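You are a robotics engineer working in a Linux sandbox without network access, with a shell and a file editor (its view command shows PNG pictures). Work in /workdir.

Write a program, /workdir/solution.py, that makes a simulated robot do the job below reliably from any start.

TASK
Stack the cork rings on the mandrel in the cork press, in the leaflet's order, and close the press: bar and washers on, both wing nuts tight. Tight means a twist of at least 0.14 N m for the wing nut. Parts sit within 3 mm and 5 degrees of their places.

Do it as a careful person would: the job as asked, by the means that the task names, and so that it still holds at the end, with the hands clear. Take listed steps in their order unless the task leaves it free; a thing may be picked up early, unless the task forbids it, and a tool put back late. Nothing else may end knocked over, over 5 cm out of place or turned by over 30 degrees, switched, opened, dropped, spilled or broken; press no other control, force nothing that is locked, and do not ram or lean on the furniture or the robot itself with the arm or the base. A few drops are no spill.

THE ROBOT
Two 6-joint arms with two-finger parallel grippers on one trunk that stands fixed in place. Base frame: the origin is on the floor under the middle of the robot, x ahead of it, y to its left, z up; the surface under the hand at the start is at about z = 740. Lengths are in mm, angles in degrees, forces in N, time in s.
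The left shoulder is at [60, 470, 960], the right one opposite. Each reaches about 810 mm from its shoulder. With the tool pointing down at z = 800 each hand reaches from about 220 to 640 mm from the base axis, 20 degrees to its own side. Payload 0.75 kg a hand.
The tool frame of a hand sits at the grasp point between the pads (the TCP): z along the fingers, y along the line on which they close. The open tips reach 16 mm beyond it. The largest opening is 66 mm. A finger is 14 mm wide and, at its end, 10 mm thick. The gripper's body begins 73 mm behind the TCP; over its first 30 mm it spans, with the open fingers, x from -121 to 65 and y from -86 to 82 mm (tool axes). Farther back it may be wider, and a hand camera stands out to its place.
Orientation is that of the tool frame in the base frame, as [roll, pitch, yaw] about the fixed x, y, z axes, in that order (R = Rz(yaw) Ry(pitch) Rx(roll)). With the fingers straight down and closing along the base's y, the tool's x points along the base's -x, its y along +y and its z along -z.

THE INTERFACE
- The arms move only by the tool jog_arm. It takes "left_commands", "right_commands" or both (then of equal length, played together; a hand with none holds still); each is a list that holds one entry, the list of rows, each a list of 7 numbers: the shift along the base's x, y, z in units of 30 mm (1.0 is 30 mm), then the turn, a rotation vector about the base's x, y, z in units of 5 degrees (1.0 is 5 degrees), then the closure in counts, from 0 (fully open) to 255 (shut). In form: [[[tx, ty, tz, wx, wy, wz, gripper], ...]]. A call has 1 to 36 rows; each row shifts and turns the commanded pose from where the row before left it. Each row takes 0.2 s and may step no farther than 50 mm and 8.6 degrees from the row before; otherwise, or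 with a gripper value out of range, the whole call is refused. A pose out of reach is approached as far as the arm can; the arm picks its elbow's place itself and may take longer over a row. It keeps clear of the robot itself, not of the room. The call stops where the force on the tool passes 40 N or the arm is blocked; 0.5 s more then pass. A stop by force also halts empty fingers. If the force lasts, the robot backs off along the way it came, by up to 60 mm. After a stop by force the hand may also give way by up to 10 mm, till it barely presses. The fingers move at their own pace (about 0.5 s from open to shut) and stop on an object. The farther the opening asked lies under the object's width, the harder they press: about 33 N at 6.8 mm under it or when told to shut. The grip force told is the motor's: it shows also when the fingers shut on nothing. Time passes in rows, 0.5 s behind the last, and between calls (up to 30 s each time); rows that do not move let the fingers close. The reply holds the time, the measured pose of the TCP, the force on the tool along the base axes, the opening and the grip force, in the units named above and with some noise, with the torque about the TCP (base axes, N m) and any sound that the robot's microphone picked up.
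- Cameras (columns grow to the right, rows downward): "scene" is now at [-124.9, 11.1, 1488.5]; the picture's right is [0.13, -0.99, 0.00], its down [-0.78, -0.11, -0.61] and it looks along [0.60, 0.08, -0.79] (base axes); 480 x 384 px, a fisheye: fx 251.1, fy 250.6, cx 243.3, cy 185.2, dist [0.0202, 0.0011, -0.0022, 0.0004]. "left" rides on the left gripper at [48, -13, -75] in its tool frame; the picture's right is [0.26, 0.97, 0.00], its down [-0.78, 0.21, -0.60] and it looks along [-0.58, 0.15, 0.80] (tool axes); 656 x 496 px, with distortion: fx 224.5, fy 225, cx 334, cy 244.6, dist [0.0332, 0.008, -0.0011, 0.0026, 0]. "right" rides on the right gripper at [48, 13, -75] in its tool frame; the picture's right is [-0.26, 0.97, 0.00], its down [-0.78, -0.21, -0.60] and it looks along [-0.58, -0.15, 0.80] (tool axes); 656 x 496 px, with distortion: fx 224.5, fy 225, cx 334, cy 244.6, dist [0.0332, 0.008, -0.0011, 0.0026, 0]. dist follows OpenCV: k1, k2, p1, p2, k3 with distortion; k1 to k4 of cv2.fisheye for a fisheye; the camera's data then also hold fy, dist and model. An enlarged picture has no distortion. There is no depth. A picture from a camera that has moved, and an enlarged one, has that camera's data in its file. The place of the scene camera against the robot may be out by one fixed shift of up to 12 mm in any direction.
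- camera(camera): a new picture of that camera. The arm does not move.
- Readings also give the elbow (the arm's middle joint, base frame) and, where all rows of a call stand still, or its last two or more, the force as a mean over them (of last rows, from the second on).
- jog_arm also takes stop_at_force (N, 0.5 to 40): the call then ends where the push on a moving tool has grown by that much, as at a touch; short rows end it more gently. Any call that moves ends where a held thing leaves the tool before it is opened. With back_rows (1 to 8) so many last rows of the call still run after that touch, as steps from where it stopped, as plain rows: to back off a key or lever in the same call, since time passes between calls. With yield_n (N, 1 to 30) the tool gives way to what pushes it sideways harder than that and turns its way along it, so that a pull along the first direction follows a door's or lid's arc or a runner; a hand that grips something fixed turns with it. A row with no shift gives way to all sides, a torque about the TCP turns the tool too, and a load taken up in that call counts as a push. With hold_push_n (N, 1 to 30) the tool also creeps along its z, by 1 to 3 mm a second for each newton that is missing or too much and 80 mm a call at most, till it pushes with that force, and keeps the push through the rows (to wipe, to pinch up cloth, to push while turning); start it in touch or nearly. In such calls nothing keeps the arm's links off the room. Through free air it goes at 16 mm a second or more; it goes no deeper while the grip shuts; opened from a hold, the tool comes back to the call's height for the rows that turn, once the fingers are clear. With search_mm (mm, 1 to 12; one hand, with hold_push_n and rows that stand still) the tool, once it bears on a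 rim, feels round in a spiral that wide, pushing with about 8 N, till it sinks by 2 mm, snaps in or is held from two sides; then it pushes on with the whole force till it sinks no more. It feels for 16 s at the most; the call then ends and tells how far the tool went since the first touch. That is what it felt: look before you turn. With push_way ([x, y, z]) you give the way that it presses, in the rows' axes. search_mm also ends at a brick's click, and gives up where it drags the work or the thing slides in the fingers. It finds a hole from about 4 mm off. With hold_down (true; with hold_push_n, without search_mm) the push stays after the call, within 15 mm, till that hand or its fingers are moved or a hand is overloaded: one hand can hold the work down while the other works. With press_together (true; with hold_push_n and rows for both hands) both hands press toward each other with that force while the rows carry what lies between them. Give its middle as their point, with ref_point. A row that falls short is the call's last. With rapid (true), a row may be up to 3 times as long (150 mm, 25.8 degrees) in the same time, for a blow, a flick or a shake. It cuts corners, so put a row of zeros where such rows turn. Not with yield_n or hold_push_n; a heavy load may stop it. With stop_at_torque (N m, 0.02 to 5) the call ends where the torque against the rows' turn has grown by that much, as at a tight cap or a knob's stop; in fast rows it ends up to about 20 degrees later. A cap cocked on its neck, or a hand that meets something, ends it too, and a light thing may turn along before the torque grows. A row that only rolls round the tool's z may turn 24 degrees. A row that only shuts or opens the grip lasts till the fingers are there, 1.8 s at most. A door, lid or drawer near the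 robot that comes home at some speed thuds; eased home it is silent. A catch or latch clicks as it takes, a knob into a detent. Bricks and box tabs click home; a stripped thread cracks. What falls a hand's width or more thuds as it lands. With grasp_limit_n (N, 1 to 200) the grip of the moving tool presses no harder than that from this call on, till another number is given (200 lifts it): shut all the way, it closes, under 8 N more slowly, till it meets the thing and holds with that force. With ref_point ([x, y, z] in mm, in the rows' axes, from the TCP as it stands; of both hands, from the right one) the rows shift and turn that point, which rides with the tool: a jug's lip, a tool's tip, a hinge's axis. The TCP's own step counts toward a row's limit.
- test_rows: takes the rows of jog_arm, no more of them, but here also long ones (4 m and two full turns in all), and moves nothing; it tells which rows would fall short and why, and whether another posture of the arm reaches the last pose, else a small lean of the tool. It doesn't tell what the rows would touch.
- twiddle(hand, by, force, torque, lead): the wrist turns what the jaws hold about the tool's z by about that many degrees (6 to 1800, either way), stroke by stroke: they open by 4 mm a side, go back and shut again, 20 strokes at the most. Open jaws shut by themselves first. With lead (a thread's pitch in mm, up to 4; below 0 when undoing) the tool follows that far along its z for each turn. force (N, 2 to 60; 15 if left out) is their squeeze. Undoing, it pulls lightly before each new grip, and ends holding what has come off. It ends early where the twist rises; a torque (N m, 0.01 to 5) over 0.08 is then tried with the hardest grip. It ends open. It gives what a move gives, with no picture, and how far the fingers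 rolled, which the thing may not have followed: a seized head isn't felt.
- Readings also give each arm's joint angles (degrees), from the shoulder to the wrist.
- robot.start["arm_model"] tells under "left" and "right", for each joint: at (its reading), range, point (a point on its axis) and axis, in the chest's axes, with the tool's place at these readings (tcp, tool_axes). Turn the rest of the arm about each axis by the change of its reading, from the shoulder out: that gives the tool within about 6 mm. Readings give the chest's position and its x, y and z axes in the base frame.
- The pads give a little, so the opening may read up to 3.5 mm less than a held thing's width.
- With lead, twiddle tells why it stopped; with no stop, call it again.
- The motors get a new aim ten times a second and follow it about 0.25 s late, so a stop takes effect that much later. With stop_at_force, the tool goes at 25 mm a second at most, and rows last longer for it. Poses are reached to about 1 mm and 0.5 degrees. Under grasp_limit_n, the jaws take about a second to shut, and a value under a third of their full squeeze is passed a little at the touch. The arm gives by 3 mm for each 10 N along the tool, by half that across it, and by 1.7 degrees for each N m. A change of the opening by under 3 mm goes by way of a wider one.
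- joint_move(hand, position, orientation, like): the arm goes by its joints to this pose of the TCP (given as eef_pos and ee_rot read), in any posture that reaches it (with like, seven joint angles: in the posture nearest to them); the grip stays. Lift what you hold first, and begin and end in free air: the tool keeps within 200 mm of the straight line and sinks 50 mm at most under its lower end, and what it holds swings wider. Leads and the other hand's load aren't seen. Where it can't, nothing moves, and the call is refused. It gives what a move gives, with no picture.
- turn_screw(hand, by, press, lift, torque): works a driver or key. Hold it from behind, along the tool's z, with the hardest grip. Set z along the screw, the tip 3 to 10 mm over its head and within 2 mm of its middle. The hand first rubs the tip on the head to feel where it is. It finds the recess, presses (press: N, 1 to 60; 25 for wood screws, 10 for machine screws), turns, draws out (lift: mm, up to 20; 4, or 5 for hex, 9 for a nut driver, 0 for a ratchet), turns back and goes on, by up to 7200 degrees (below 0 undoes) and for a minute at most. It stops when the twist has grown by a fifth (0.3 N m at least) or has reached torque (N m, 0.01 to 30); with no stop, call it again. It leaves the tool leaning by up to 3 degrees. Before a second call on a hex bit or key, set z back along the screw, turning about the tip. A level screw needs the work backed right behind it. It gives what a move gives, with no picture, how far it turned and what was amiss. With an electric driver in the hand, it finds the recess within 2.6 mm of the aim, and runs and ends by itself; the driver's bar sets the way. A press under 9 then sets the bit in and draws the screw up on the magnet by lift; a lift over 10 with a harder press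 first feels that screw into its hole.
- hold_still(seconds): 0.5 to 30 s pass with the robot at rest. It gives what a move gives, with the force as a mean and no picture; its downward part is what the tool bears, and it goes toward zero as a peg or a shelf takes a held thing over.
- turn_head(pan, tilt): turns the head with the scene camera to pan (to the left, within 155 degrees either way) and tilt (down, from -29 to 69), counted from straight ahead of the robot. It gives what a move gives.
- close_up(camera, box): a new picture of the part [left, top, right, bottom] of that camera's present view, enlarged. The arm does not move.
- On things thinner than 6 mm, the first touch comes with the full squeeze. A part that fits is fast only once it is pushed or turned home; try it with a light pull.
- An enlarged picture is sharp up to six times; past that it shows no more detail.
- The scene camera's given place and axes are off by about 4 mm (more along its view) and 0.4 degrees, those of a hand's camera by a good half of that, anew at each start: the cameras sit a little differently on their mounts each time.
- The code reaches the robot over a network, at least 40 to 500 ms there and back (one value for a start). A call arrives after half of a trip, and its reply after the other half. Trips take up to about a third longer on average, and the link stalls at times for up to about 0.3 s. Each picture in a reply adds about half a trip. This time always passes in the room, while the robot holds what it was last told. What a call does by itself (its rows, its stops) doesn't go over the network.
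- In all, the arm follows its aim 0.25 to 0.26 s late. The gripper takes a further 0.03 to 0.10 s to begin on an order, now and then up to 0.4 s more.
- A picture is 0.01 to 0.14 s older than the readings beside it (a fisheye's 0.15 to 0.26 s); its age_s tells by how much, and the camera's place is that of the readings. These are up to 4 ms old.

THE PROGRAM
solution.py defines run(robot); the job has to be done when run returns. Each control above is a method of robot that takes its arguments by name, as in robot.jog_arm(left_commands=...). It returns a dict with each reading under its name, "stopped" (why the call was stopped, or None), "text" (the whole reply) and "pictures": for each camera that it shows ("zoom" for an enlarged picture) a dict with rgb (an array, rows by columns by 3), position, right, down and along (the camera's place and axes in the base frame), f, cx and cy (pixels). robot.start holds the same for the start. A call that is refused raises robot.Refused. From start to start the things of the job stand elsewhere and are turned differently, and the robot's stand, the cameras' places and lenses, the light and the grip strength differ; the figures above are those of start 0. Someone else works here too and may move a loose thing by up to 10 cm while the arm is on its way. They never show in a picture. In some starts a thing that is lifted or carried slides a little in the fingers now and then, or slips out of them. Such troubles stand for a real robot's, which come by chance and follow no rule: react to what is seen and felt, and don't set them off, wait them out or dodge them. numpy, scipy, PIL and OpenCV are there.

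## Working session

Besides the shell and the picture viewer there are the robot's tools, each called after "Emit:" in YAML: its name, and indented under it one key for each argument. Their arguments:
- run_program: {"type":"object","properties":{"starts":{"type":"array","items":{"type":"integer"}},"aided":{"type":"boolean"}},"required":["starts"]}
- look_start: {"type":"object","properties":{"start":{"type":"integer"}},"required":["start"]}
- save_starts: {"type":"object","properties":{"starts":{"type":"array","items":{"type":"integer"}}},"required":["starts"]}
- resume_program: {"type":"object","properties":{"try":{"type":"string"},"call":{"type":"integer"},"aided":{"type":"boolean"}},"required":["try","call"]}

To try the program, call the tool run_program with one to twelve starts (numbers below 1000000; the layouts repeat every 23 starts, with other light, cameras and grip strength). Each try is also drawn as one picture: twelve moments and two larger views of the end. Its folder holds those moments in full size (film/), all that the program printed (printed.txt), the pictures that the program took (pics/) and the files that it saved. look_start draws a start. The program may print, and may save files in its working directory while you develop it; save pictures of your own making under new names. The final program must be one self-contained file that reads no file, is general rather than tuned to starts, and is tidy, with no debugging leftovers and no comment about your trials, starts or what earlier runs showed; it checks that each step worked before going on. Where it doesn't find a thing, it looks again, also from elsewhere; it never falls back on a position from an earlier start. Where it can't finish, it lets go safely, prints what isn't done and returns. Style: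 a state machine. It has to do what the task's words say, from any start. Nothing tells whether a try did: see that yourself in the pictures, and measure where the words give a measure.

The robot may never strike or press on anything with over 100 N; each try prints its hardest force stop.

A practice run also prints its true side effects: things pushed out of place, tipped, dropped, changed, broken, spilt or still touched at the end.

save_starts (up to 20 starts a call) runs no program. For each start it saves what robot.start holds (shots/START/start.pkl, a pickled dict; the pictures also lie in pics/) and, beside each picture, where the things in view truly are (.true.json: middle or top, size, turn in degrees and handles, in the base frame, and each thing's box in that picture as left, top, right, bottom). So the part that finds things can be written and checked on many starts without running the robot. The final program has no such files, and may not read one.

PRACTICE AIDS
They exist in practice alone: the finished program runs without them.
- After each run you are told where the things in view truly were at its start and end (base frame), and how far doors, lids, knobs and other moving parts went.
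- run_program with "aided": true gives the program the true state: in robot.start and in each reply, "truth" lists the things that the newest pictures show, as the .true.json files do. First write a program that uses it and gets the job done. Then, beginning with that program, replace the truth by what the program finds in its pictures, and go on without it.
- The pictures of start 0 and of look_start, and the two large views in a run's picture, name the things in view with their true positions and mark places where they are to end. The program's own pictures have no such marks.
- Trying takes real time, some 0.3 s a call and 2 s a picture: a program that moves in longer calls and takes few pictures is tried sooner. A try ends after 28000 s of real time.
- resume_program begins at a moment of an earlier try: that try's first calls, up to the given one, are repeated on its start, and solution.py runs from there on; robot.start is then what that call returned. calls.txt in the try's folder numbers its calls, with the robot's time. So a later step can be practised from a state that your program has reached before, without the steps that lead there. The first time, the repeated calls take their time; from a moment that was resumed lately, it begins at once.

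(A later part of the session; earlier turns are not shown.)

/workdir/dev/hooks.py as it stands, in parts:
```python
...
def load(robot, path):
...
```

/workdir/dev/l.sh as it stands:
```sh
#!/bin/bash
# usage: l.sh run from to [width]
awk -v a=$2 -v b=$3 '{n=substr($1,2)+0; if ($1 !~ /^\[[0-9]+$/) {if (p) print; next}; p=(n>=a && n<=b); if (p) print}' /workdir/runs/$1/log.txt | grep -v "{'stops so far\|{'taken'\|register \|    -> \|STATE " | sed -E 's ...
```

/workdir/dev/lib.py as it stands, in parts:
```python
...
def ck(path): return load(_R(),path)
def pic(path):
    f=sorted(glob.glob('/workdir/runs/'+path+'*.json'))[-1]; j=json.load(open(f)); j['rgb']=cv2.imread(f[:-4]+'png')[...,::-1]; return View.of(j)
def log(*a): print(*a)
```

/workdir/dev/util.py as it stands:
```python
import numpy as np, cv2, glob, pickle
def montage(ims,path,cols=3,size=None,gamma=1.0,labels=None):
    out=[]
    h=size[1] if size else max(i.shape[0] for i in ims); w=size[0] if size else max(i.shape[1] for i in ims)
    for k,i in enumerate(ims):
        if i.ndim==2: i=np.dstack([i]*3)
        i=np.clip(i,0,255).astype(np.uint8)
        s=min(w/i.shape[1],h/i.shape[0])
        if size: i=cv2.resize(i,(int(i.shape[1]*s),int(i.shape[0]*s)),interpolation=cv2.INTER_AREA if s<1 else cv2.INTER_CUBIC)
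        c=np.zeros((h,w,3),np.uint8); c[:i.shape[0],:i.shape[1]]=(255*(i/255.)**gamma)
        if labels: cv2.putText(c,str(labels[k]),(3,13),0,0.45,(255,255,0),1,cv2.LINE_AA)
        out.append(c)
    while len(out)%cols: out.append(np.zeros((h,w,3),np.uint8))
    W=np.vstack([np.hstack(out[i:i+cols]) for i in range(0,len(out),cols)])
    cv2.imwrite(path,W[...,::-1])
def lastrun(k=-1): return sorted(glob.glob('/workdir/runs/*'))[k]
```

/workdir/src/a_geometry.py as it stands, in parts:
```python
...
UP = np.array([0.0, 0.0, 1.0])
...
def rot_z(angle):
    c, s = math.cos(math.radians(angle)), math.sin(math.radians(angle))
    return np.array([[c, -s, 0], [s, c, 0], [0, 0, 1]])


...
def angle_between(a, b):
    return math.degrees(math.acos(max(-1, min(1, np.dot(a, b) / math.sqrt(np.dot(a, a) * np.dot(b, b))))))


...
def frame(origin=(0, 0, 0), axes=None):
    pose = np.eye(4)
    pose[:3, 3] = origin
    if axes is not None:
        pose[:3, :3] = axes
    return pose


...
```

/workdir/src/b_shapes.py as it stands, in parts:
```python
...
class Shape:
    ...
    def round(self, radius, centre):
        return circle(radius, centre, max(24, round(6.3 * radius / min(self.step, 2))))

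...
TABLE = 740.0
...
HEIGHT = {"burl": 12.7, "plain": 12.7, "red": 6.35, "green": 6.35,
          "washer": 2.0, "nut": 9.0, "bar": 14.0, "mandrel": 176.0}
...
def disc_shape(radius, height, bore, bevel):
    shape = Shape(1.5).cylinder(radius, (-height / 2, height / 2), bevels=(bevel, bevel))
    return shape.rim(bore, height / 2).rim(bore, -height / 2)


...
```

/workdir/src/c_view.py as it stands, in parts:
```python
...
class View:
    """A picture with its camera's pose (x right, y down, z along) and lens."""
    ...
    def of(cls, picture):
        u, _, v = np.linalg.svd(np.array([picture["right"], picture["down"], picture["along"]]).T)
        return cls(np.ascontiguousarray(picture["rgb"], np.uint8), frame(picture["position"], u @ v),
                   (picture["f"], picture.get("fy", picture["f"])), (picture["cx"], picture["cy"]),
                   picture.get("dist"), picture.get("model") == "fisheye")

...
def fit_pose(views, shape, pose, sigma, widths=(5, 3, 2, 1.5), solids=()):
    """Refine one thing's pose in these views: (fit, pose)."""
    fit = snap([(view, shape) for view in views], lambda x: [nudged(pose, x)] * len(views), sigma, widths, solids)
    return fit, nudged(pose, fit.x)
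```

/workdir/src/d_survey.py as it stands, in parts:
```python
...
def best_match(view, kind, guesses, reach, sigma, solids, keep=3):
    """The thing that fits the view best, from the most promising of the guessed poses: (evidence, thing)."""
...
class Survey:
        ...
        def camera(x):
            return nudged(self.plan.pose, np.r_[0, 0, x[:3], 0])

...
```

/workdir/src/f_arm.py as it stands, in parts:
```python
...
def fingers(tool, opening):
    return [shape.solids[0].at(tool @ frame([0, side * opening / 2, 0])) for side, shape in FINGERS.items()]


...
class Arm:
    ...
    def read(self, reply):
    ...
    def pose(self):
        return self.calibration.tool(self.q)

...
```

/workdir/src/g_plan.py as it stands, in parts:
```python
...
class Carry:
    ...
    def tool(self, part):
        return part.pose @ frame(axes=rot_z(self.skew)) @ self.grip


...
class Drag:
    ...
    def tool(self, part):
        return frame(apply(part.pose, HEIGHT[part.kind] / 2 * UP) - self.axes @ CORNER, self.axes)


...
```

View /workdir/pics/a.jpg

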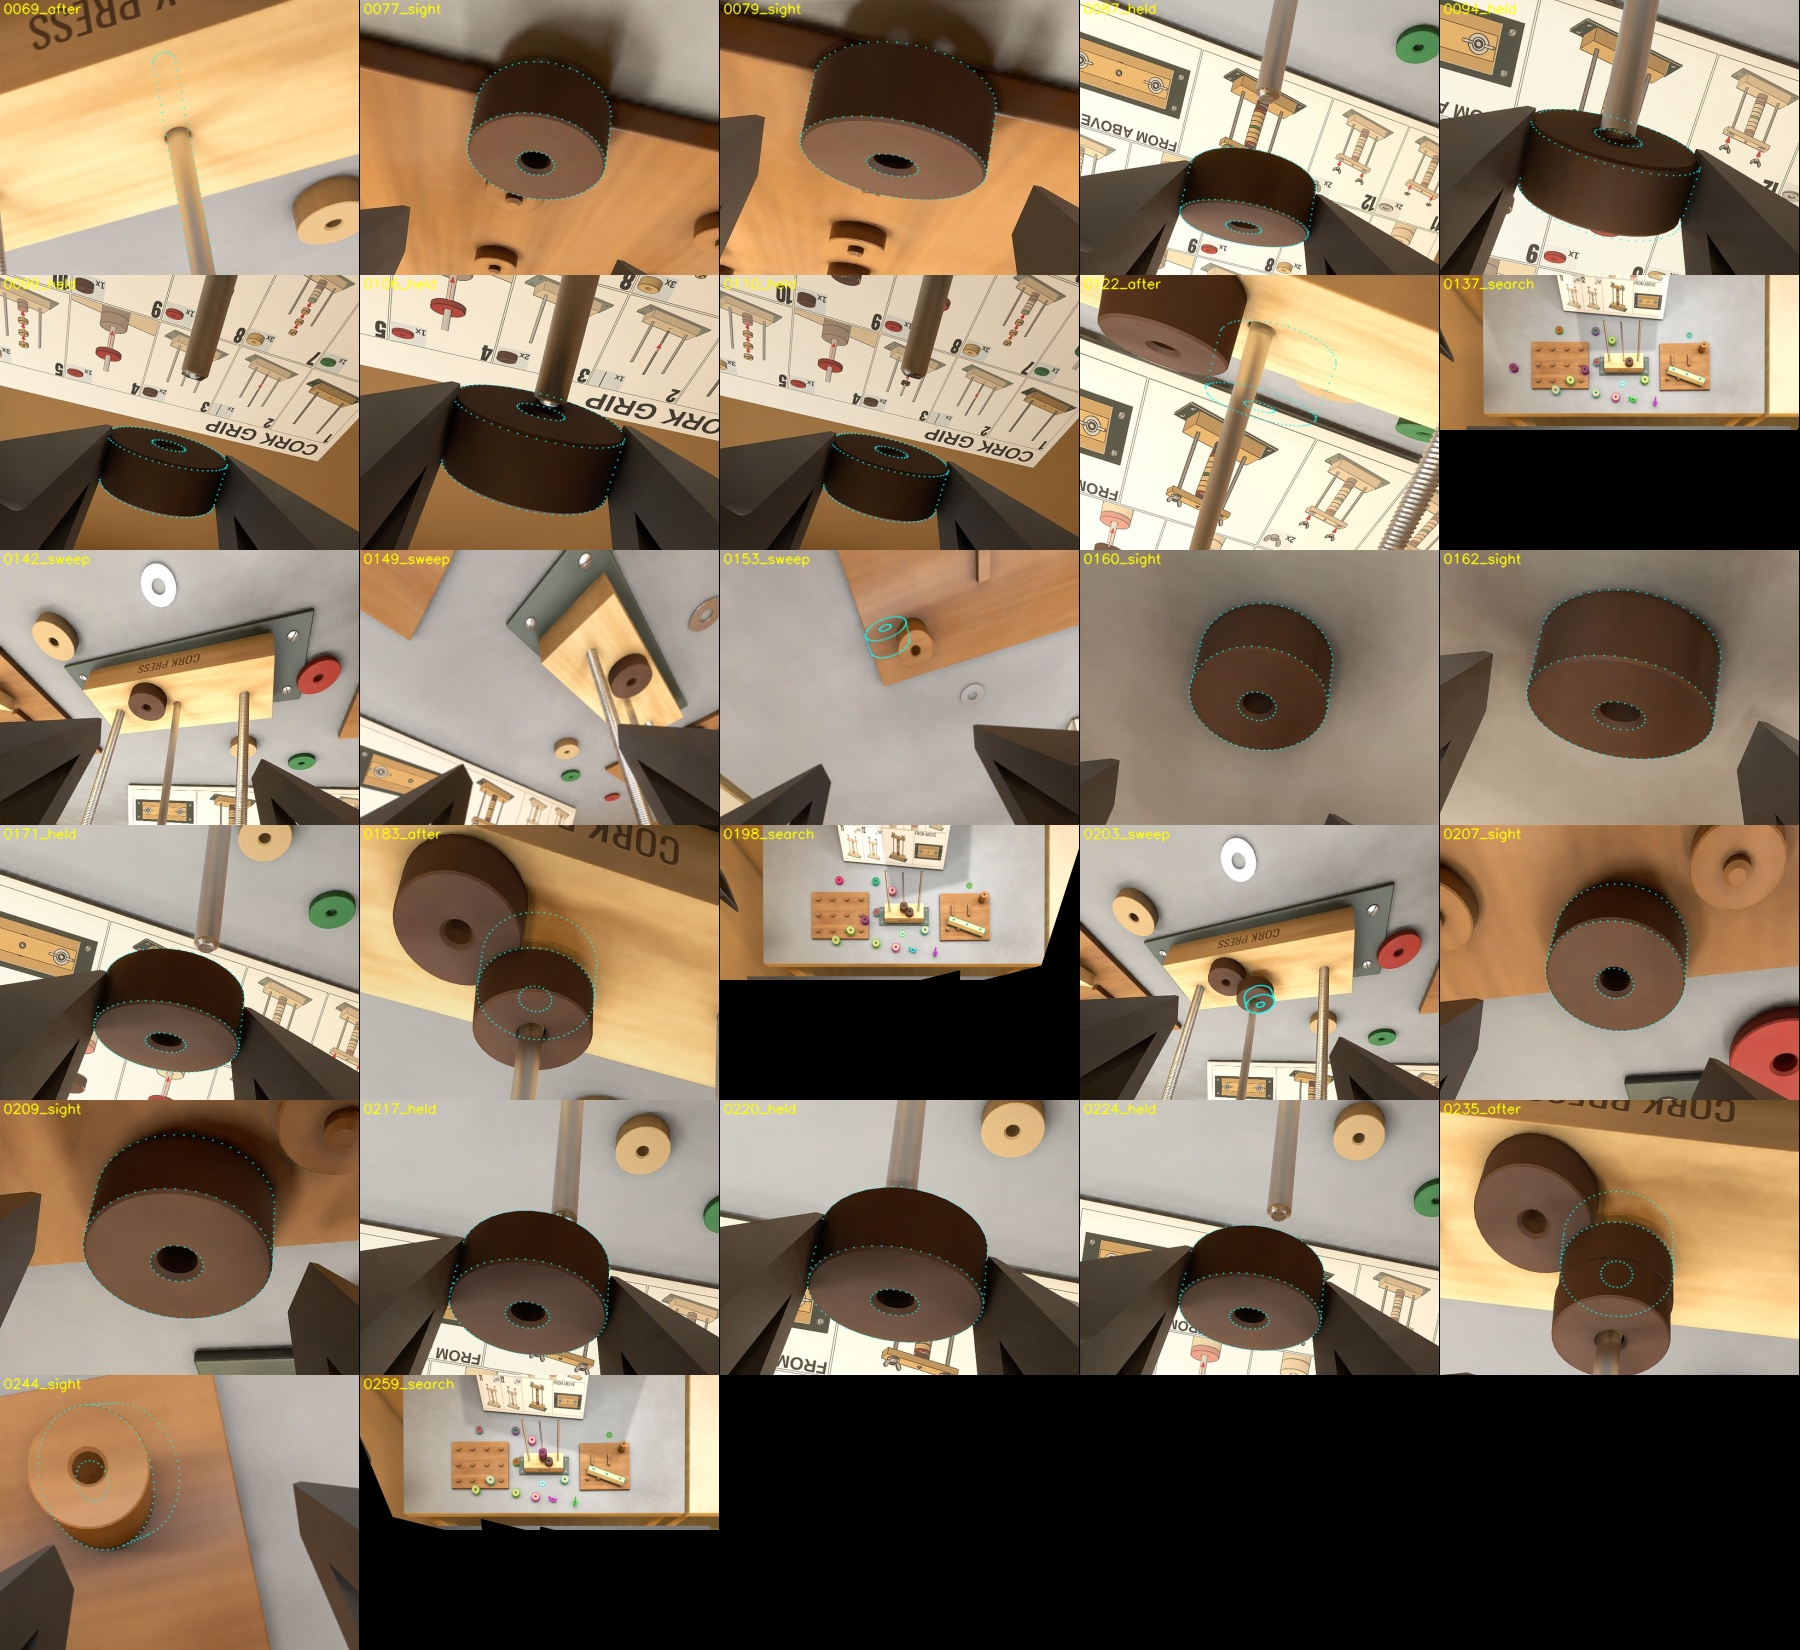

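```bash
cd /workdir/dev; cat > s1.py <<'E'
from lib import *
import re
def qs(run):
    L=np.loadtxt(f'/workdir/runs/{run}/leads.txt'); return L
def cam(run,L,n,cks):
    r=L[L[:,0]<=n][-1]; side='left' if r[1]>0 else 'right'
    c=[k for k in cks if k[0]>=n][0][1]
    arm=[a for a in c.arms if a.side==side][0]
    x=arm.calibration.x.copy(); x[24:]=0
    return arm.calibration.camera(r[15:21],x), arm.calibration.tool(r[15:21],x), arm
if __name__=='__main__':
  out=[]
  for run in ('028_start1','028_start10','028_start2'):
    L=qs(run); cks=[(int(os.path.basename(f)[:4]),ck(f.split('runs/')[1])) for f in sorted(glob.glob(f'/workdir/runs/{run}/ck/*'))]
    S=[(int(m[1]),m[2],float(m[3]),np.array(m[4].split(),float),float(m[5])) for m in re.finditer(r'\[(\d+) \d+s\] sight (\w+) ([\d.]+) \[[^\]]*\] \[([^\]]*)\] ([\d.]+)',open(f'/workdir/runs/{run}/log.txt').read())]
    for a,b in zip(S,S[1:]):
        if b[0]-a[0]!=2 or a[1]=='mandrel' or a[4]>3 or a[1]=='bar': continue
        rel=[];eyes=[]
        for s in (a,b):
            v=pic(f'{run}/pics/{s[0]:03d}_'); v.pose,tool,arm=cam(run,L,s[0],cks)
            g=[frame(s[3],rot_z(y)) for y in (range(0,180,15) if s[1]=='nut' else [0])]
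            t=best_match(v,s[1],g,6,[9,9,9,3,3,8],fingers(tool,45))[1]
            rel.append(t.place-v.eye); eyes.append(v.eye)
        d=rel[0]-rel[1]; e=eyes[1]-eyes[0]
        rest=TABLE+HEIGHT[a[1]]/2; rest+=8*(b[3][2]-rest>5)
        out.append((a[1],e@d/(d@d),(rest-eyes[0][2])/rel[0][2],(rest-eyes[1][2])/rel[1][2],eyes[1][2]+rel[1][2]-rest,-rel[1][2]))
        print(run,a[0],a[1],np.array(out[-1][1:])*[100,100,100,1,1],round(t.score,2))
  for k in ('burl','plain','red','washer','nut'):
    A=np.array([o[1:] for o in out if o[0]==k]); print(k,len(A),np.median(A,0)*[100,100,100,1,1],A.std(0)*[100,100,100,1,1])
E
ls ../runs/028_start1/pics | sed -n '30,36p'; export OMP_NUM_THREADS=1 OPENBLAS_NUM_THREADS=1; python3 s1.py; python3 -c "
import json,glob
f=sorted(glob.glob('/workdir/shots/1/pics/*scene.true.json'))[0]
for t in json.load(open(f))[:40] if isinstance(json.load(open(f)),list) else json.load(open(f)).items(): print(str(t)[:200])" | head -24
```

```text
023_zoom.png
024_left.json
024_left.png
027_left.json
027_left.png
031_left.json
031_left.png
('time_s', 0.0)
('things', [{'name': 'burl cork ring', 'centre': [591.0, 445.0, 746.0], 'size': [31.0, 31.0, 13.0], 'yaw': -141.0, 'tilt': 0, 'foot_top_z': [740.0, 753.0], 'box': [81, 112, 89, 120]}, {'name': 'burl cTraceback (most recent call last):
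  File "/workdir/dev/s1.py", line 20, in <module>
    v=pic(f'{run}/pics/{s[0]:03d}_'); v.pose,tool,arm=cam(run,L,s[0],cks)
  File "/workdir/dev/lib.py", line 21, in pic
    f=sorted(glob.glob('/workdir/runs/'+path+'*.json'))[-1]; j=json.load(open(f)); j['rgb']=cv2.imread(f[:-4]+'png')[...,::-1]; return View.of(j)
      ~~~~~~~~~~~~~~~~~~~~~~~~~~~~~~~~~~~~~~~~~~~~~~~~~^^^^
IndexError: list index out of range
```

```bash
cd /workdir; ls runs/028_start1/pics | grep json | tr '\n' ' ' | cut -c1-1500; echo; sed -n '44,56p' runs/028_start1/calls.txt; du -sh runs; df -h /workdir | tail -1
```

```text
000_left.json 000_right.json 000_scene.json 005_zoom.json 006_zoom.json 007_zoom.json 008_zoom.json 009_zoom.json 010_zoom.json 011_zoom.json 012_zoom.json 013_zoom.json 014_zoom.json 020_zoom.json 023_zoom.json 024_left.json 027_left.json 031_left.json 035_left.json 043_zoom.json 045_zoom.json 046_right.json 051_right.json 055_right.json 059_right.json 064_right.json 065_zoom.json 068_zoom.json 078_right.json 079_zoom.json 093_zoom.json 098_right.json 099_zoom.json 101_zoom.json 109_right.json 110_zoom.json 122_zoom.json 131_left.json 132_zoom.json 134_zoom.json 143_left.json 144_zoom.json 150_zoom.json 153_left.json 154_zoom.json 166_zoom.json 172_left.json 173_zoom.json 175_zoom.json 182_left.json 183_zoom.json 194_zoom.json 200_left.json 201_zoom.json 203_zoom.json 211_left.json 212_zoom.json 225_zoom.json 230_left.json 231_zoom.json 233_zoom.json 241_left.json 242_zoom.json 257_zoom.json 263_left.json 264_zoom.json 266_zoom.json 272_left.json 274_zoom.json 286_zoom.json 293_left.json 294_zoom.json 296_zoom.json 303_left.json 305_zoom.json 315_zoom.json 321_left.json 322_zoom.json 324_zoom.json 333_left.json 334_zoom.json 346_zoom.json 350_left.json 351_zoom.json 353_zoom.json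 366_left.json 367_zoom.json 381_zoom.json 386_left.json 387_zoom.json 389_zoom.json 395_left.json 396_zoom.json 410_zoom.json 415_left.json 416_zoom.json 418_zoom.json 427_left.json 428_zoom.json 439_zoom.json 447_left.json 448_zoom.json 450_zoom.json 457_left.json 458_zoom.json 469_zoom.json 475_ri

44 111.0 s jog_arm
45 112.4 s jog_arm
46 112.6 s camera
47 116.8 s jog_arm
48 125.0 s jog_arm
49 127.6 s jog_arm
50 127.9 s camera
51 129.7 s close_up
52 132.2 s jog_arm
53 132.5 s close_up
54 134.6 s jog_arm
55 136.0 s jog_arm
56 137.8 s jog_arm
1.4G	runs
/dev/vda        252G  2.8G   79G   4% /
```

```bash
cd /workdir/dev; cat >> lib.py <<'E'
@cache
def _pics(run):
    calls=[int(l.split()[0]) for l in open(f'/workdir/runs/{run}/calls.txt') if l.split()[-1] in ('camera','close_up')]
    F=sorted((f for f in glob.glob(f'/workdir/runs/{run}/pics/*.json') if not os.path.basename(f).startswith('000')),key=lambda f:int(os.path.basename(f).split('_')[0]))
    return dict(zip(calls[::-1],F[::-1])) if len(calls)>len(F) else dict(zip(calls,F))
def picn(run,n):
    f=_pics(run)[n]; j=json.load(open(f)); j['rgb']=np.ascontiguousarray(cv2.imread(f[:-4]+'png')[...,::-1]); return View.of(j)
E
sed -i "s/v=pic(f'{run}\/pics\/{s\[0\]:03d}_')/v=picn(run,s[0])/" s1.py; for r in 1 10 2; do grep -c "camera\|close_up" ../runs/028_start$r/calls.txt; ls ../runs/028_start$r/pics/*.json | wc -l; done; export OMP_NUM_THREADS=1 OPENBLAS_NUM_THREADS=1; python3 s1.py
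```

```text
228
231
609
612
225
228
028_start1 79 burl [101.99 102.59 102.96   1.23  41.53] 0.77
028_start1 107 burl [ 94.37 100.56 103.95   1.65  41.89] 0.74
028_start1 144 red [102.83 103.16 103.28   2.3   70.28] 0.85
028_start1 169 plain [103.42 103.14 103.05   2.06  67.55] 0.73
028_start1 197 plain [100.1  101.72 102.23   1.54  68.9 ] 0.69
028_start1 227 plain [101.52 102.29 102.62   1.77  67.85] 0.73
028_start1 255 green [101.16 101.98 102.17   1.54  70.72] 0.84
028_start1 281 plain [101.14 101.82 102.02   1.39  68.6 ] 0.72
028_start1 371 red [101.77 102.48 102.68   1.91  71.3 ] 0.81
028_start1 455 washer [100.13 102.47 103.1    2.69  87.  ] 0.75
028_start10 77 burl [102.42 101.89 101.76   0.76  43.31] 0.74
028_start10 104 burl [ 98.27 101.31 102.25   1.31  58.25] 0.72
028_start10 136 red [102.54 101.89 101.64   1.17  71.21] 0.79
028_start10 163 plain [103.92 102.7  102.2    1.19  54.07] 0.75
028_start10 206 plain [103.38 102.32 101.96   1.25  63.99] 0.73
028_start10 243 plain [102.45 101.79 101.59   1.02  64.42] 0.72
028_start10 302 plain [102.16 102.15 102.04   1.1   54.11] 0.75
028_start10 371 plain [102.16 102.09 102.03   1.1   54.14] 0.74
028_start10 413 red [101.48 102.05 101.43   0.96  67.59] 0.82
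028_start10 446 burl [102.46 101.92 101.35   0.75  55.67] 0.7
028_start10 502 washer [ 99.05 101.19 101.82   1.54  84.61] 0.75
028_start10 528 washer [ 99.38 101.46 102.31   1.71  73.96] 0.64
028_start10 557 nut [ 99.63 100.7  100.98   0.89  90.66] 0.45
028_start10 586 nut [ 98.58 100.93 101.68   1.24  73.84] 0.43
028_start2 77 burl [103.73 102.62 101.88   0.83  44.12] 0.8
028_start2 160 burl [103.01 101.71 101.16   0.65  55.64] 0.73
028_start2 207 burl [101.32 102.07 102.35   1.65  70.13] 0.75
burl 8 [102.21 101.9  102.07   1.03  49.88] [2.92 0.63 0.85 0.38 9.62]
plain 9 [102.16 102.15 102.04   1.25  64.42] [1.15 0.43 0.4  0.33 6.23]
red 4 [102.15 102.27 102.16   1.54  70.74] [0.55 0.49 0.76 0.54 1.5 ]
washer 3 [ 99.38 101.46 102.31   1.71  84.61] [0.45 0.55 0.52 0.51 5.67]
nut 2 [ 99.1  100.81 101.33   1.06  82.25] [0.52 0.12 0.35 0.17 8.41]
```

```bash
cd /workdir/dev; cat > s2.py <<'E'
from s1 import *
D={}
for run in ('028_start1','028_start10','028_start2'):
    L=qs(run); cks=[(int(os.path.basename(f)[:4]),ck(f.split('runs/')[1])) for f in sorted(glob.glob(f'/workdir/runs/{run}/ck/*'))]
    S=[(int(m[1]),m[2],float(m[3]),np.array(m[4].split(),float),float(m[5])) for m in re.finditer(r'\[(\d+) \d+s\] sight (\w+) ([\d.]+) \[[^\]]*\] \[([^\]]*)\] ([\d.]+)',open(f'/workdir/runs/{run}/log.txt').read())]
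    for s in S:
        if s[1] in ('mandrel','bar','nut') or s[4]>3 or s[2]<0.6 or len(D.get(s[1],[]))>7: continue
        v=picn(run,s[0]); v.pose,tool,arm=cam(run,L,s[0],cks); v.blinds=fingers(tool,45)
        t=best_match(v,s[1],[frame(s[3])],6,[9,9,9,3,3,8],())[1]
        rest=TABLE+HEIGHT[s[1]]/2; rest+=8*(s[3][2]-rest>5)
        D.setdefault(s[1],[]).append((v,t,rest))
def test(kind,R,H,bore,bevel):
    sh=disc_shape(R,H,bore,bevel); out=[]
    for v,t,rest in D[kind]:
        p=frame(v.eye+(t.place-v.eye)*R/(11.7 if kind=='washer' else 15.55),t.pose[:3,:3])
        fit,p=fit_pose([v],sh,p,[9,9,9,3,3,8],(5,3,2,1.5)); out.append((fit.score,p[2,3]-rest,angle_between(p[:3,2],UP)))
    return np.r_[np.mean(out,0),np.std(out,0)[1]]
for kind in ('plain','burl','red'):
    for bore,bev in ((4.2,.5),(4.35,.5),(4.45,.5),(4.6,.5),(4.45,.3),(4.45,.7),(4.45,.9)): print(kind,bore,bev,test(kind,15.875,HEIGHT[kind],bore,bev))
for R,H,bore,bev in ((11.7,2,4.6,.22),(12,2,4.2,.22),(12,2,4.5,.22),(12,2,4.6,.22),(12,2,4.72,.22),(12,2,4.85,.22),(12,2,4.72,.1),(12,2,4.72,.35),(12,2,4.72,.5),(12,2.3,4.72,.35)): print(R,H,bore,bev,test('washer',R,H,bore,bev))
E
export OMP_NUM_THREADS=1 OPENBLAS_NUM_THREADS=1; python3 s2.py; cd ..; dev/l.sh 028_start3 45 330 | grep -v "^[0-9]* move \|sink\|near\|found" | cut -c1-190 | head -70
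```

```text
plain 4.2 0.5 [0.75 0.36 0.12 0.42]
plain 4.35 0.5 [0.78 0.37 0.11 0.42]
plain 4.45 0.5 [0.85 0.38 0.12 0.42]
plain 4.6 0.5 [0.76 0.35 0.12 0.42]
plain 4.45 0.3 [0.66 0.15 0.15 0.42]
plain 4.45 0.7 [0.67 0.58 0.2  0.42]
plain 4.45 0.9 [0.57 0.68 0.45 0.41]
burl 4.2 0.5 [0.76 0.12 0.12 0.52]
burl 4.35 0.5 [0.81 0.12 0.12 0.52]
burl 4.45 0.5 [0.85 0.14 0.11 0.52]
burl 4.6 0.5 [0.8  0.12 0.12 0.52]
burl 4.45 0.3 [ 0.64 -0.07  0.27  0.55]
burl 4.45 0.7 [0.72 0.29 0.17 0.51]
burl 4.45 0.9 [0.58 0.37 0.37 0.46]
red 4.2 0.5 [0.76 0.32 0.15 0.51]
red 4.35 0.5 [0.78 0.32 0.16 0.51]
red 4.45 0.5 [0.85 0.35 0.15 0.51]
red 4.6 0.5 [0.79 0.31 0.16 0.5 ]
red 4.45 0.3 [0.61 0.09 0.18 0.52]
red 4.45 0.7 [0.69 0.57 0.16 0.52]
red 4.45 0.9 [0.59 0.72 0.3  0.52]
11.7 2 4.6 0.22 [0.71 1.93 0.63 0.58]
12 2 4.2 0.22 [ 0.62 -0.51  0.75  0.78]
12 2 4.5 0.22 [ 0.58 -0.55  0.82  0.8 ]
12 2 4.6 0.22 [ 0.63 -0.48  0.68  0.72]
12 2 4.72 0.22 [ 0.7  -0.54  0.75  0.78]
12 2 4.85 0.22 [ 0.58 -0.72  0.99  0.75]
12 2 4.72 0.1 [ 0.63 -0.74  0.83  0.8 ]
12 2 4.72 0.35 [ 0.66 -0.51  0.77  0.96]
12 2 4.72 0.5 [ 0.64 -0.58  0.95  0.95]
12 2.3 4.72 0.35 [ 0.73 -0.63  0.69  0.73]
45 MOVE right mandrel [505.22 -361.32 835.94] 0.34 43 0 6.3 20.3 0 to [418.22 -30.7 832.]
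50 sight mandrel 0.78 [-0.17 -0.26 -0.06 0.02 0.41 -0.] [505.05 -361.59 835.88] 0.25
52 sight mandrel 0.73 [0.25 -0.09 0.89 0.1 -0.01 -0.] [505.3 -361.68 836.77] 0.17
55 at part [0.77 0.43 -0.58 -0.1 -0.18 0.24] -2.32
56 gripped 5.3 26.2
61 inspect 0.96 [1.02 -0.27 1.05 -0.19 -0.05 -0.] 5.3
61 mouth 0.25 48 [-0.45 -0.59 -0.04]
67 down 0 [0.78 1.05 0.83] 2.99
71 PLACED mandrel 1 0.61 [0.52 -1.1 -2.07 1.25 -1.07 -0.]
71 MOVE left burl [267.46 220.54 746.07] 0.65 43 0 31 45 0 to [418.22 -30.7 776.35]
79 sight burl 0.68 [-1.31 -1.02 1.75 -0.35 0.04 0.] [266.15 219.52 747.83] 0.3
81 sight burl 0.67 [0.22 -0.2 0.36 -0.07 0.02 0.] [266.37 219.32 748.18] 0.23
89 at part [1.57 17.87 38.37 3.47 1.86 -1.56] 1.47
89 TROUBLE the fingers didn't get round the burl
90 MOVE left burl [266.37 219.32 748.18] 0.23 34 0 31 45 0 to [418.22 -30.7 776.35]
95 sight burl 0.72 [-1.06 -0. 1.07 -0. -0.09 -0.] [265.31 219.31 749.25] 0.23
97 sight burl 0.67 [-0.46 0.69 -0.28 0.04 0.15 0.] [264.85 220. 748.97] 0.29
105 at part [-61.48 60.73 57.06 5.27 14.87 3.99] 2.11
105 TROUBLE the fingers didn't get round the burl
106 MOVE left burl [264.85 220. 748.97] 0.29 49 0 31 45 0 to [418.22 -30.7 776.35]
111 sight burl 0.0 [0. 0. 0. 0. 0. 0.] [264.85 220. 748.97] 0.29
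111 TROUBLE the burl isn't where it was seen
126 MOVE left burl [267.39 220.47 746.25] 0.7 25 0 31 45 0 to [418.22 -30.7 776.35]
132 sight burl 0.8 [-2.19 0.15 3.4 0.23 -0.92 -0.01] [265.19 220.62 749.64] 1.18
135 sight burl 0.15 [1.17 3.39 1.93 -0.02 0.03 0.] [266.36 224.01 751.58] 1.14
161 at part [-89.94 -132.35 528.74 27.25 -93.11 34.24] -0.69
161 TROUBLE the fingers didn't get round the burl
161 MOVE right burl [265.19 220.62 749.64] 1.18 43 0 31 45 0 to [418.22 -30.7 776.35]
173 sight burl 0.77 [1.07 -1.69 -1.16 -0.7 0.68 0.] [266.26 218.93 748.48] 0.22
175 sight burl 0.75 [-0.38 -0.58 -1.2 -0.18 0.07 0.] [265.88 218.35 747.28] 0.03
183 at part [6.43 -0.03 6.33 0.86 0.5 -1.13] 7.27
183 TROUBLE the fingers didn't get round the burl
184 MOVE right burl [265.88 218.35 747.28] 0.03 49 0 31 45 0 to [418.22 -30.7 776.35]
196 sight burl 0.75 [0.97 -0.32 0.26 0.11 -0.06 -0.] [266.85 218.03 747.54] 0.15
198 sight burl 0.74 [-0.24 -0.42 -0.66 -0.15 0.04 -0.] [266.61 217.61 746.88] 0.01
206 at part [6.54 -0.19 40.86 1.43 0.5 -1.14] 3.99
206 TROUBLE the fingers didn't get round the burl
207 MOVE left burl [266.61 217.61 746.88] 0.01 0 0 31 45 0 to [290. 0. 746.35]
209 ! jog_arm {'the right forearm leant on something, up to 7 N': ''}
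210 ! jog_arm {'the right forearm leant on something, up to 5 N': ''}
211 ! jog_arm {'the right forearm leant on something, up to 8 N': ''}
216 ! jog_arm {'the left forearm leant on something, up to 4 N': ''}
217 ! jog_arm {'the left forearm leant on something, up to 9 N': ''}
218 ! jog_arm {'the left forearm leant on something, up to 9 N': ''}
219 ! jog_arm {'the left forearm leant on something, up to 9 N': ''}
220 ! jog_arm {'the left forearm leant on something, up to 9 N': ''}
221 ! jog_arm {'the left forearm leant on something, up to 9 N': ''}
222 ! jog_arm {'the left forearm leant on something, up to 10 N': ''}
223 ! jog_arm {'the left forearm leant on something, up to 9 N': ''}
225 sight burl 0.0 [0. 0. 0. 0. 0. 0.] [266.61 217.61 746.88] 0.01
225 TROUBLE the burl isn't where it was seen
226 ! jog_arm {'the left forearm leant on something, up to 9 N': ''}
227 ! jog_arm {'the left forearm leant on something, up to 9 N': ''}
228 ! jog_arm {'the left forearm leant on something, up to 9 N': ''}
229 ! jog_arm {'the left forearm leant on something, up to 13 N': ''}
230 ! jog_arm {'the left forearm leant on something, up to 18 N': ''}
231 ! jog_arm {'the left forearm leant on something, up to 15 N': ''}
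232 ! jog_arm {'the left forearm leant on something, up to 13 N': ''}
234 ! jog_arm {'the left forearm leant on something, up to 8 N': ''}
245 TROUBLE the press wasn't seen again
246 ! jog_arm {'the left forearm leant on something, up to 6 N': ''}
247 ! jog_arm {'the left forearm leant on something, up to 6 N': ''}
248 ! jog_arm {'the left forearm leant on something, up to 6 N': ''}
249 ! jog_arm {'the left forearm leant on something, up to 7 N': ''}
250 ! jog_arm {'the left forearm leant on something, up to 6 N': ''}
251 ! jog_arm {'the left forearm leant on something, up to 5 N': ''}
252 ! jog_arm {'stopped': 'stopped in row 2 (left hand): the arm was blocked (forearm on the other arm); the commanded pose is now the measured one', 'the left forearm le
252 TROUBLE the hand couldn't get clear
253 MOVE left burl [263.53 284.19 746.1] 0.55 15 0 31 45 0 to [290. 0. 746.35]
256 ! jog_arm {'the left forearm leant on something, up to 6 N': '', 'stops so far': 1}
```

```bash
cd /workdir; cat > dev/q.sh <<'E'
#!/bin/bash
awk -v a=$2 -v b=$3 '$1>=a && $1<=b {printf "%s %s %s | %s %s %s %s %s %s | want %.1f %.1f %.1f %.1f %.1f %.1f | got %.1f %.1f %.1f %.1f %.1f %.1f | lag %.1f %.1f %.1f %.1f %.1f %.1f| %s\n",$1,$2,$3,$4,$5,$6,$7,$8,$9,$10-$4,$11-$5,$12-$6,$13-$7,$14-$8,$15-$9,$16-$4,$17-$5,$18-$6,$19-$7,$20-$8,$21-$9,$28,$29,$30,$31,$32,$33,$NF}' /workdir/runs/$1/leads.txt
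E
chmod +x dev/q.sh; dev/q.sh 028_start3 72 106; dev/q.sh 028_start3 168 184
```

```text
72 -1 0 | 66.5 36.0 87.1 -50.7 54.4 101.7 | want 0.0 -10.5 -10.0 8.2 14.2 -16.9 | got 0.1 -10.6 -10.0 8.7 14.1 -17.7 | lag -0.1 -1.8 -1.3 0.6 0.8 -0.3| -4.16
73 -1 0 | 66.6 25.4 77.1 -42.0 68.5 84.0 | want -59.0 -57.6 37.0 45.3 31.9 -73.6 | got -59.4 -58.9 35.4 46.3 32.9 -73.9 | lag 0.2 -0.5 1.1 -0.4 -0.2 -0.1| 1.14
74 -1 0 | 7.2 -33.5 112.5 4.3 101.4 10.1 | want 0.4 1.2 1.6 -1.0 -1.0 0.3 | got 0.1 1.8 1.6 -1.0 -0.6 0.2 | lag 0.8 0.8 1.1 -0.6 -0.8 0.3| 2.93
76 1 0 | -8.6 -34.2 114.9 0.1 98.9 -7.8 | want -63.6 66.1 -0.7 39.8 -33.0 -139.8 | got -62.5 63.8 1.0 39.4 -32.0 -135.7 | lag -2.3 4.2 -1.1 1.2 -2.1 -5.3| 1.68
77 1 0 | -71.1 29.6 115.9 39.5 66.9 -143.5 | want -1.1 2.3 -1.7 0.4 -1.0 -4.1 | got -0.2 0.3 0.0 0.2 0.0 -0.1 | lag -3.3 6.2 -2.8 1.4 -3.1 -9.3| 1.57
80 1 0 | -71.3 29.9 115.9 39.7 66.9 -143.6 | want -1.1 5.6 -2.8 0.9 -3.7 -6.4 | got 0.0 0.0 0.0 0.1 0.0 0.0 | lag -4.4 11.9 -5.5 2.1 -6.8 -15.7| 0.69
82 1 0 | -71.3 29.9 115.9 39.8 66.9 -143.6 | want -1.1 6.7 -3.0 1.1 -4.4 -7.0 | got 0.0 0.0 0.0 0.0 0.0 0.0 | lag -5.4 18.6 -8.6 3.2 -11.3 -22.7| 0.81
83 1 0 | -71.3 29.9 115.9 39.8 66.9 -143.6 | want -1.1 6.7 -3.0 1.1 -4.4 -7.0 | got 0.0 0.1 0.0 0.0 0.0 0.0 | lag -6.5 25.2 -11.6 4.3 -15.7 -29.7| 1.25
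84 1 0 | -71.3 30.0 115.9 39.8 66.9 -143.6 | want -1.1 6.6 -3.0 1.1 -4.4 -7.0 | got 0.0 0.0 0.0 0.0 0.0 0.0 | lag -7.6 31.8 -14.7 5.4 -20.1 -36.7| 1.34
85 1 0 | -71.3 30.0 115.9 39.8 66.9 -143.6 | want -1.1 6.6 -3.0 1.1 -4.4 -7.0 | got 0.0 0.0 0.0 0.0 0.0 0.0 | lag -8.6 38.5 -17.7 6.5 -24.6 -43.8| 1.23
86 1 0 | -71.3 30.0 115.9 39.8 66.9 -143.6 | want -1.1 6.6 -3.0 1.1 -4.4 -7.0 | got 0.0 0.0 0.0 0.0 0.0 0.0 | lag -9.7 45.1 -20.8 7.6 -29.0 -50.8| 0.12
87 1 0 | -71.3 30.0 115.9 39.8 66.9 -143.6 | want -1.1 6.6 -3.0 1.1 -4.4 -7.0 | got 0.0 0.0 0.0 0.0 0.0 0.0 | lag -10.8 51.7 -23.8 8.6 -33.5 -57.8| 0.93
88 1 0 | -71.3 30.0 115.9 39.8 66.9 -143.6 | want -1.1 6.6 -3.0 1.1 -4.4 -7.0 | got 0.0 0.0 0.0 0.0 0.0 0.0 | lag -11.8 58.3 -26.8 9.7 -37.9 -64.8| 1.24
89 1 0 | -71.3 30.0 115.9 39.8 66.9 -143.6 | want -1.1 6.6 -3.0 1.1 -4.4 -7.0 | got 0.0 0.0 0.0 0.0 0.0 0.0 | lag -12.9 65.0 -29.9 10.8 -42.3 -71.8| 1.47
90 1 0 | -71.3 30.0 115.9 39.8 66.9 -143.6 | want 0.0 -3.9 0.1 -0.9 3.0 2.6 | got -1.0 0.0 -8.0 -0.3 5.2 3.7 | lag -11.7 59.1 -21.1 10.0 -44.3 -72.6| -1.77
92 1 0 | -72.3 30.0 107.8 39.5 72.2 -139.9 | want 2.8 -4.8 11.5 -1.3 -16.2 0.1 | got 2.2 -7.2 4.8 -12.7 -3.0 7.8 | lag -11.0 61.5 -14.1 21.3 -57.9 -80.3| -0.49
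93 1 0 | -70.1 22.8 112.6 26.8 69.2 -132.1 | want 0.6 2.4 6.7 11.4 -13.2 -7.7 | got 1.6 -7.3 14.4 -7.2 -6.1 8.2 | lag -12.0 73.0 -21.8 -139.9 -61.2 83.5| -0.25
96 1 0 | -68.5 15.5 127.0 19.6 63.1 -123.9 | want -1.2 14.2 -7.7 20.7 -10.5 -19.6 | got 0.0 0.0 1.2 1.8 -1.4 -1.2 | lag -13.4 87.2 -31.5 59.0 -53.1 -114.9| 2.59
98 1 0 | -68.5 15.5 128.2 21.4 61.7 -125.1 | want -1.2 15.3 -8.9 19.3 -10.0 -19.2 | got 0.0 0.0 0.0 0.0 0.0 -0.1 | lag -14.6 102.5 -40.4 -101.7 -60.4 46.0| 2.24
99 1 0 | -68.5 15.5 128.2 21.4 61.7 -125.2 | want -1.2 15.3 -8.9 19.3 -10.0 -19.1 | got 0.0 0.0 0.1 0.0 -0.1 0.0 | lag -15.8 117.9 -49.4 97.6 -53.0 -153.0| 1.64
100 1 0 | -68.5 15.5 128.3 21.4 61.6 -125.2 | want -1.2 15.3 -9.0 19.3 -9.9 -19.1 | got 0.0 0.0 0.0 0.0 0.0 0.0 | lag 163.1 115.2 -58.4 157.6 -1.3 -33.3| 2.32
101 1 0 | -68.5 15.5 128.3 21.4 61.6 -125.2 | want -1.2 15.3 -9.0 19.3 -9.9 -19.1 | got 0.0 0.0 0.0 0.0 0.0 0.0 | lag -18.1 126.8 -67.4 73.9 -47.5 -135.9| 2.41
102 1 0 | -68.5 15.5 128.3 21.4 61.6 -125.2 | want -1.2 15.3 -9.0 19.3 -9.9 -19.1 | got 0.1 0.0 0.1 0.0 -0.1 0.0 | lag 160.6 124.2 -76.5 164.6 -22.0 -44.9| 0.69
103 1 0 | -68.4 15.5 128.4 21.4 61.5 -125.2 | want -1.3 15.3 -9.1 19.3 -9.8 -19.1 | got 0.0 0.0 0.0 0.0 0.0 0.0 | lag -20.7 135.8 -85.6 89.0 -48.4 -152.5| 2.0
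104 1 0 | -68.4 15.5 128.4 21.4 61.5 -125.2 | want -1.3 15.3 -9.1 19.3 -9.8 -19.1 | got 0.0 0.0 0.0 0.0 0.0 0.0 | lag 158.1 133.2 -94.7 165.8 -40.7 -48.5| 1.06
105 1 0 | -68.4 15.5 128.4 21.4 61.5 -125.2 | want -1.3 15.3 -9.1 19.3 -9.8 -19.1 | got 0.0 0.0 0.0 0.0 0.0 0.0 | lag -23.2 144.8 -103.8 105.6 -55.4 -168.8| 2.11
106 1 0 | -68.4 15.5 128.4 21.4 61.5 -125.2 | want 0.0 -4.1 -0.7 -0.8 4.6 2.0 | got -4.0 5.6 -15.0 -0.9 0.5 -2.7 | lag -19.0 133.1 -89.5 105.5 -51.1 -163.8| -0.67
169 1 0 | -83.4 56.4 13.1 163.3 127.0 -69.6 | want 73.7 -90.6 102.2 -163.4 -28.6 60.3 | got 1.4 -0.2 0.4 0.4 0.2 0.8 | lag 148.7 -78.2 151.0 -140.0 -119.5 134.8| -1.3
170 -1 0 | 7.5 -31.3 114.5 3.2 100.6 10.3 | want 64.2 85.4 -71.2 -3.8 -59.6 -4.2 | got 64.3 85.1 -69.3 -3.1 -60.8 -5.2 | lag 0.4 0.7 -1.9 -1.1 0.6 1.1| -1.67
171 -1 0 | 71.8 53.8 45.2 0.1 39.8 5.1 | want -0.1 9.0 2.3 -0.9 -11.8 1.3 | got -0.1 8.7 2.8 0.3 -12.1 0.0 | lag 0.1 1.0 -1.6 -2.4 0.8 2.6| 3.05
174 -1 0 | 71.7 62.5 48.0 0.4 27.7 5.1 | want -0.4 3.8 -2.2 -0.2 -0.3 0.4 | got -0.7 3.7 -2.4 -0.9 -0.6 1.5 | lag 0.5 1.1 -2.2 -1.7 1.1 1.6| 0.84
176 -1 0 | 71.0 66.2 45.6 -0.5 27.1 6.6 | want 0.3 1.0 -0.2 0.6 -0.1 -1.0 | got -0.1 0.4 -0.2 1.0 -0.4 -0.4 | lag 1.1 1.7 -2.2 -1.9 1.4 0.7| 4.15
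177 -1 0 | 70.9 66.6 45.4 0.5 26.7 6.2 | want 0.4 0.6 0.0 -0.4 0.3 -0.6 | got 0.0 0.1 0.1 -0.3 0.0 0.1 | lag 1.6 2.3 -1.5 -2.1 1.9 -0.0| 7.56
178 -1 0 | 70.9 66.7 45.5 0.2 26.7 6.3 | want 0.4 0.5 -0.1 -0.1 0.3 -0.7 | got 0.0 0.0 0.1 0.2 0.0 0.0 | lag 2.0 2.8 -2.4 -2.4 2.2 -0.7| 7.82
179 -1 0 | 70.9 66.7 45.6 0.4 26.7 6.3 | want 0.4 0.5 -0.2 -0.3 0.3 -0.7 | got -0.1 0.0 0.0 0.0 0.0 0.0 | lag 2.5 3.4 -2.5 -2.7 2.5 -1.4| 7.23
180 -1 0 | 70.8 66.7 45.6 0.4 26.7 6.3 | want 0.5 0.5 -0.2 -0.3 0.3 -0.7 | got 0.0 0.0 0.0 0.0 0.0 0.0 | lag 3.0 3.9 -2.7 -3.0 2.7 -2.1| 6.86
181 -1 0 | 70.8 66.7 45.6 0.4 26.7 6.3 | want 0.5 0.5 -0.2 -0.3 0.3 -0.7 | got 0.0 0.0 0.0 0.0 0.0 0.0 | lag 3.6 4.5 -2.8 -3.2 3.0 -2.8| 6.5
182 -1 0 | 70.8 66.7 45.6 0.4 26.7 6.3 | want 0.5 0.5 -0.2 -0.3 0.3 -0.7 | got 0.0 0.0 0.0 0.0 0.0 0.0 | lag 4.1 5.0 -3.0 -3.5 3.3 -3.5| 6.96
183 -1 0 | 70.8 66.7 45.6 0.4 26.7 6.3 | want 0.5 0.5 -0.2 -0.3 0.3 -0.7 | got 0.0 0.0 0.0 0.0 0.0 0.0 | lag 4.6 5.5 -3.2 -3.8 3.5 -4.3| 7.27
184 -1 0 | 70.8 66.7 45.6 0.4 26.7 6.3 | want 0.0 -3.0 1.0 0.2 2.0 -0.2 | got 0.0 -0.3 0.0 -0.2 3.6 -1.0 | lag 4.6 1.0 -1.4 -3.2 1.9 -3.5| -3.26
```

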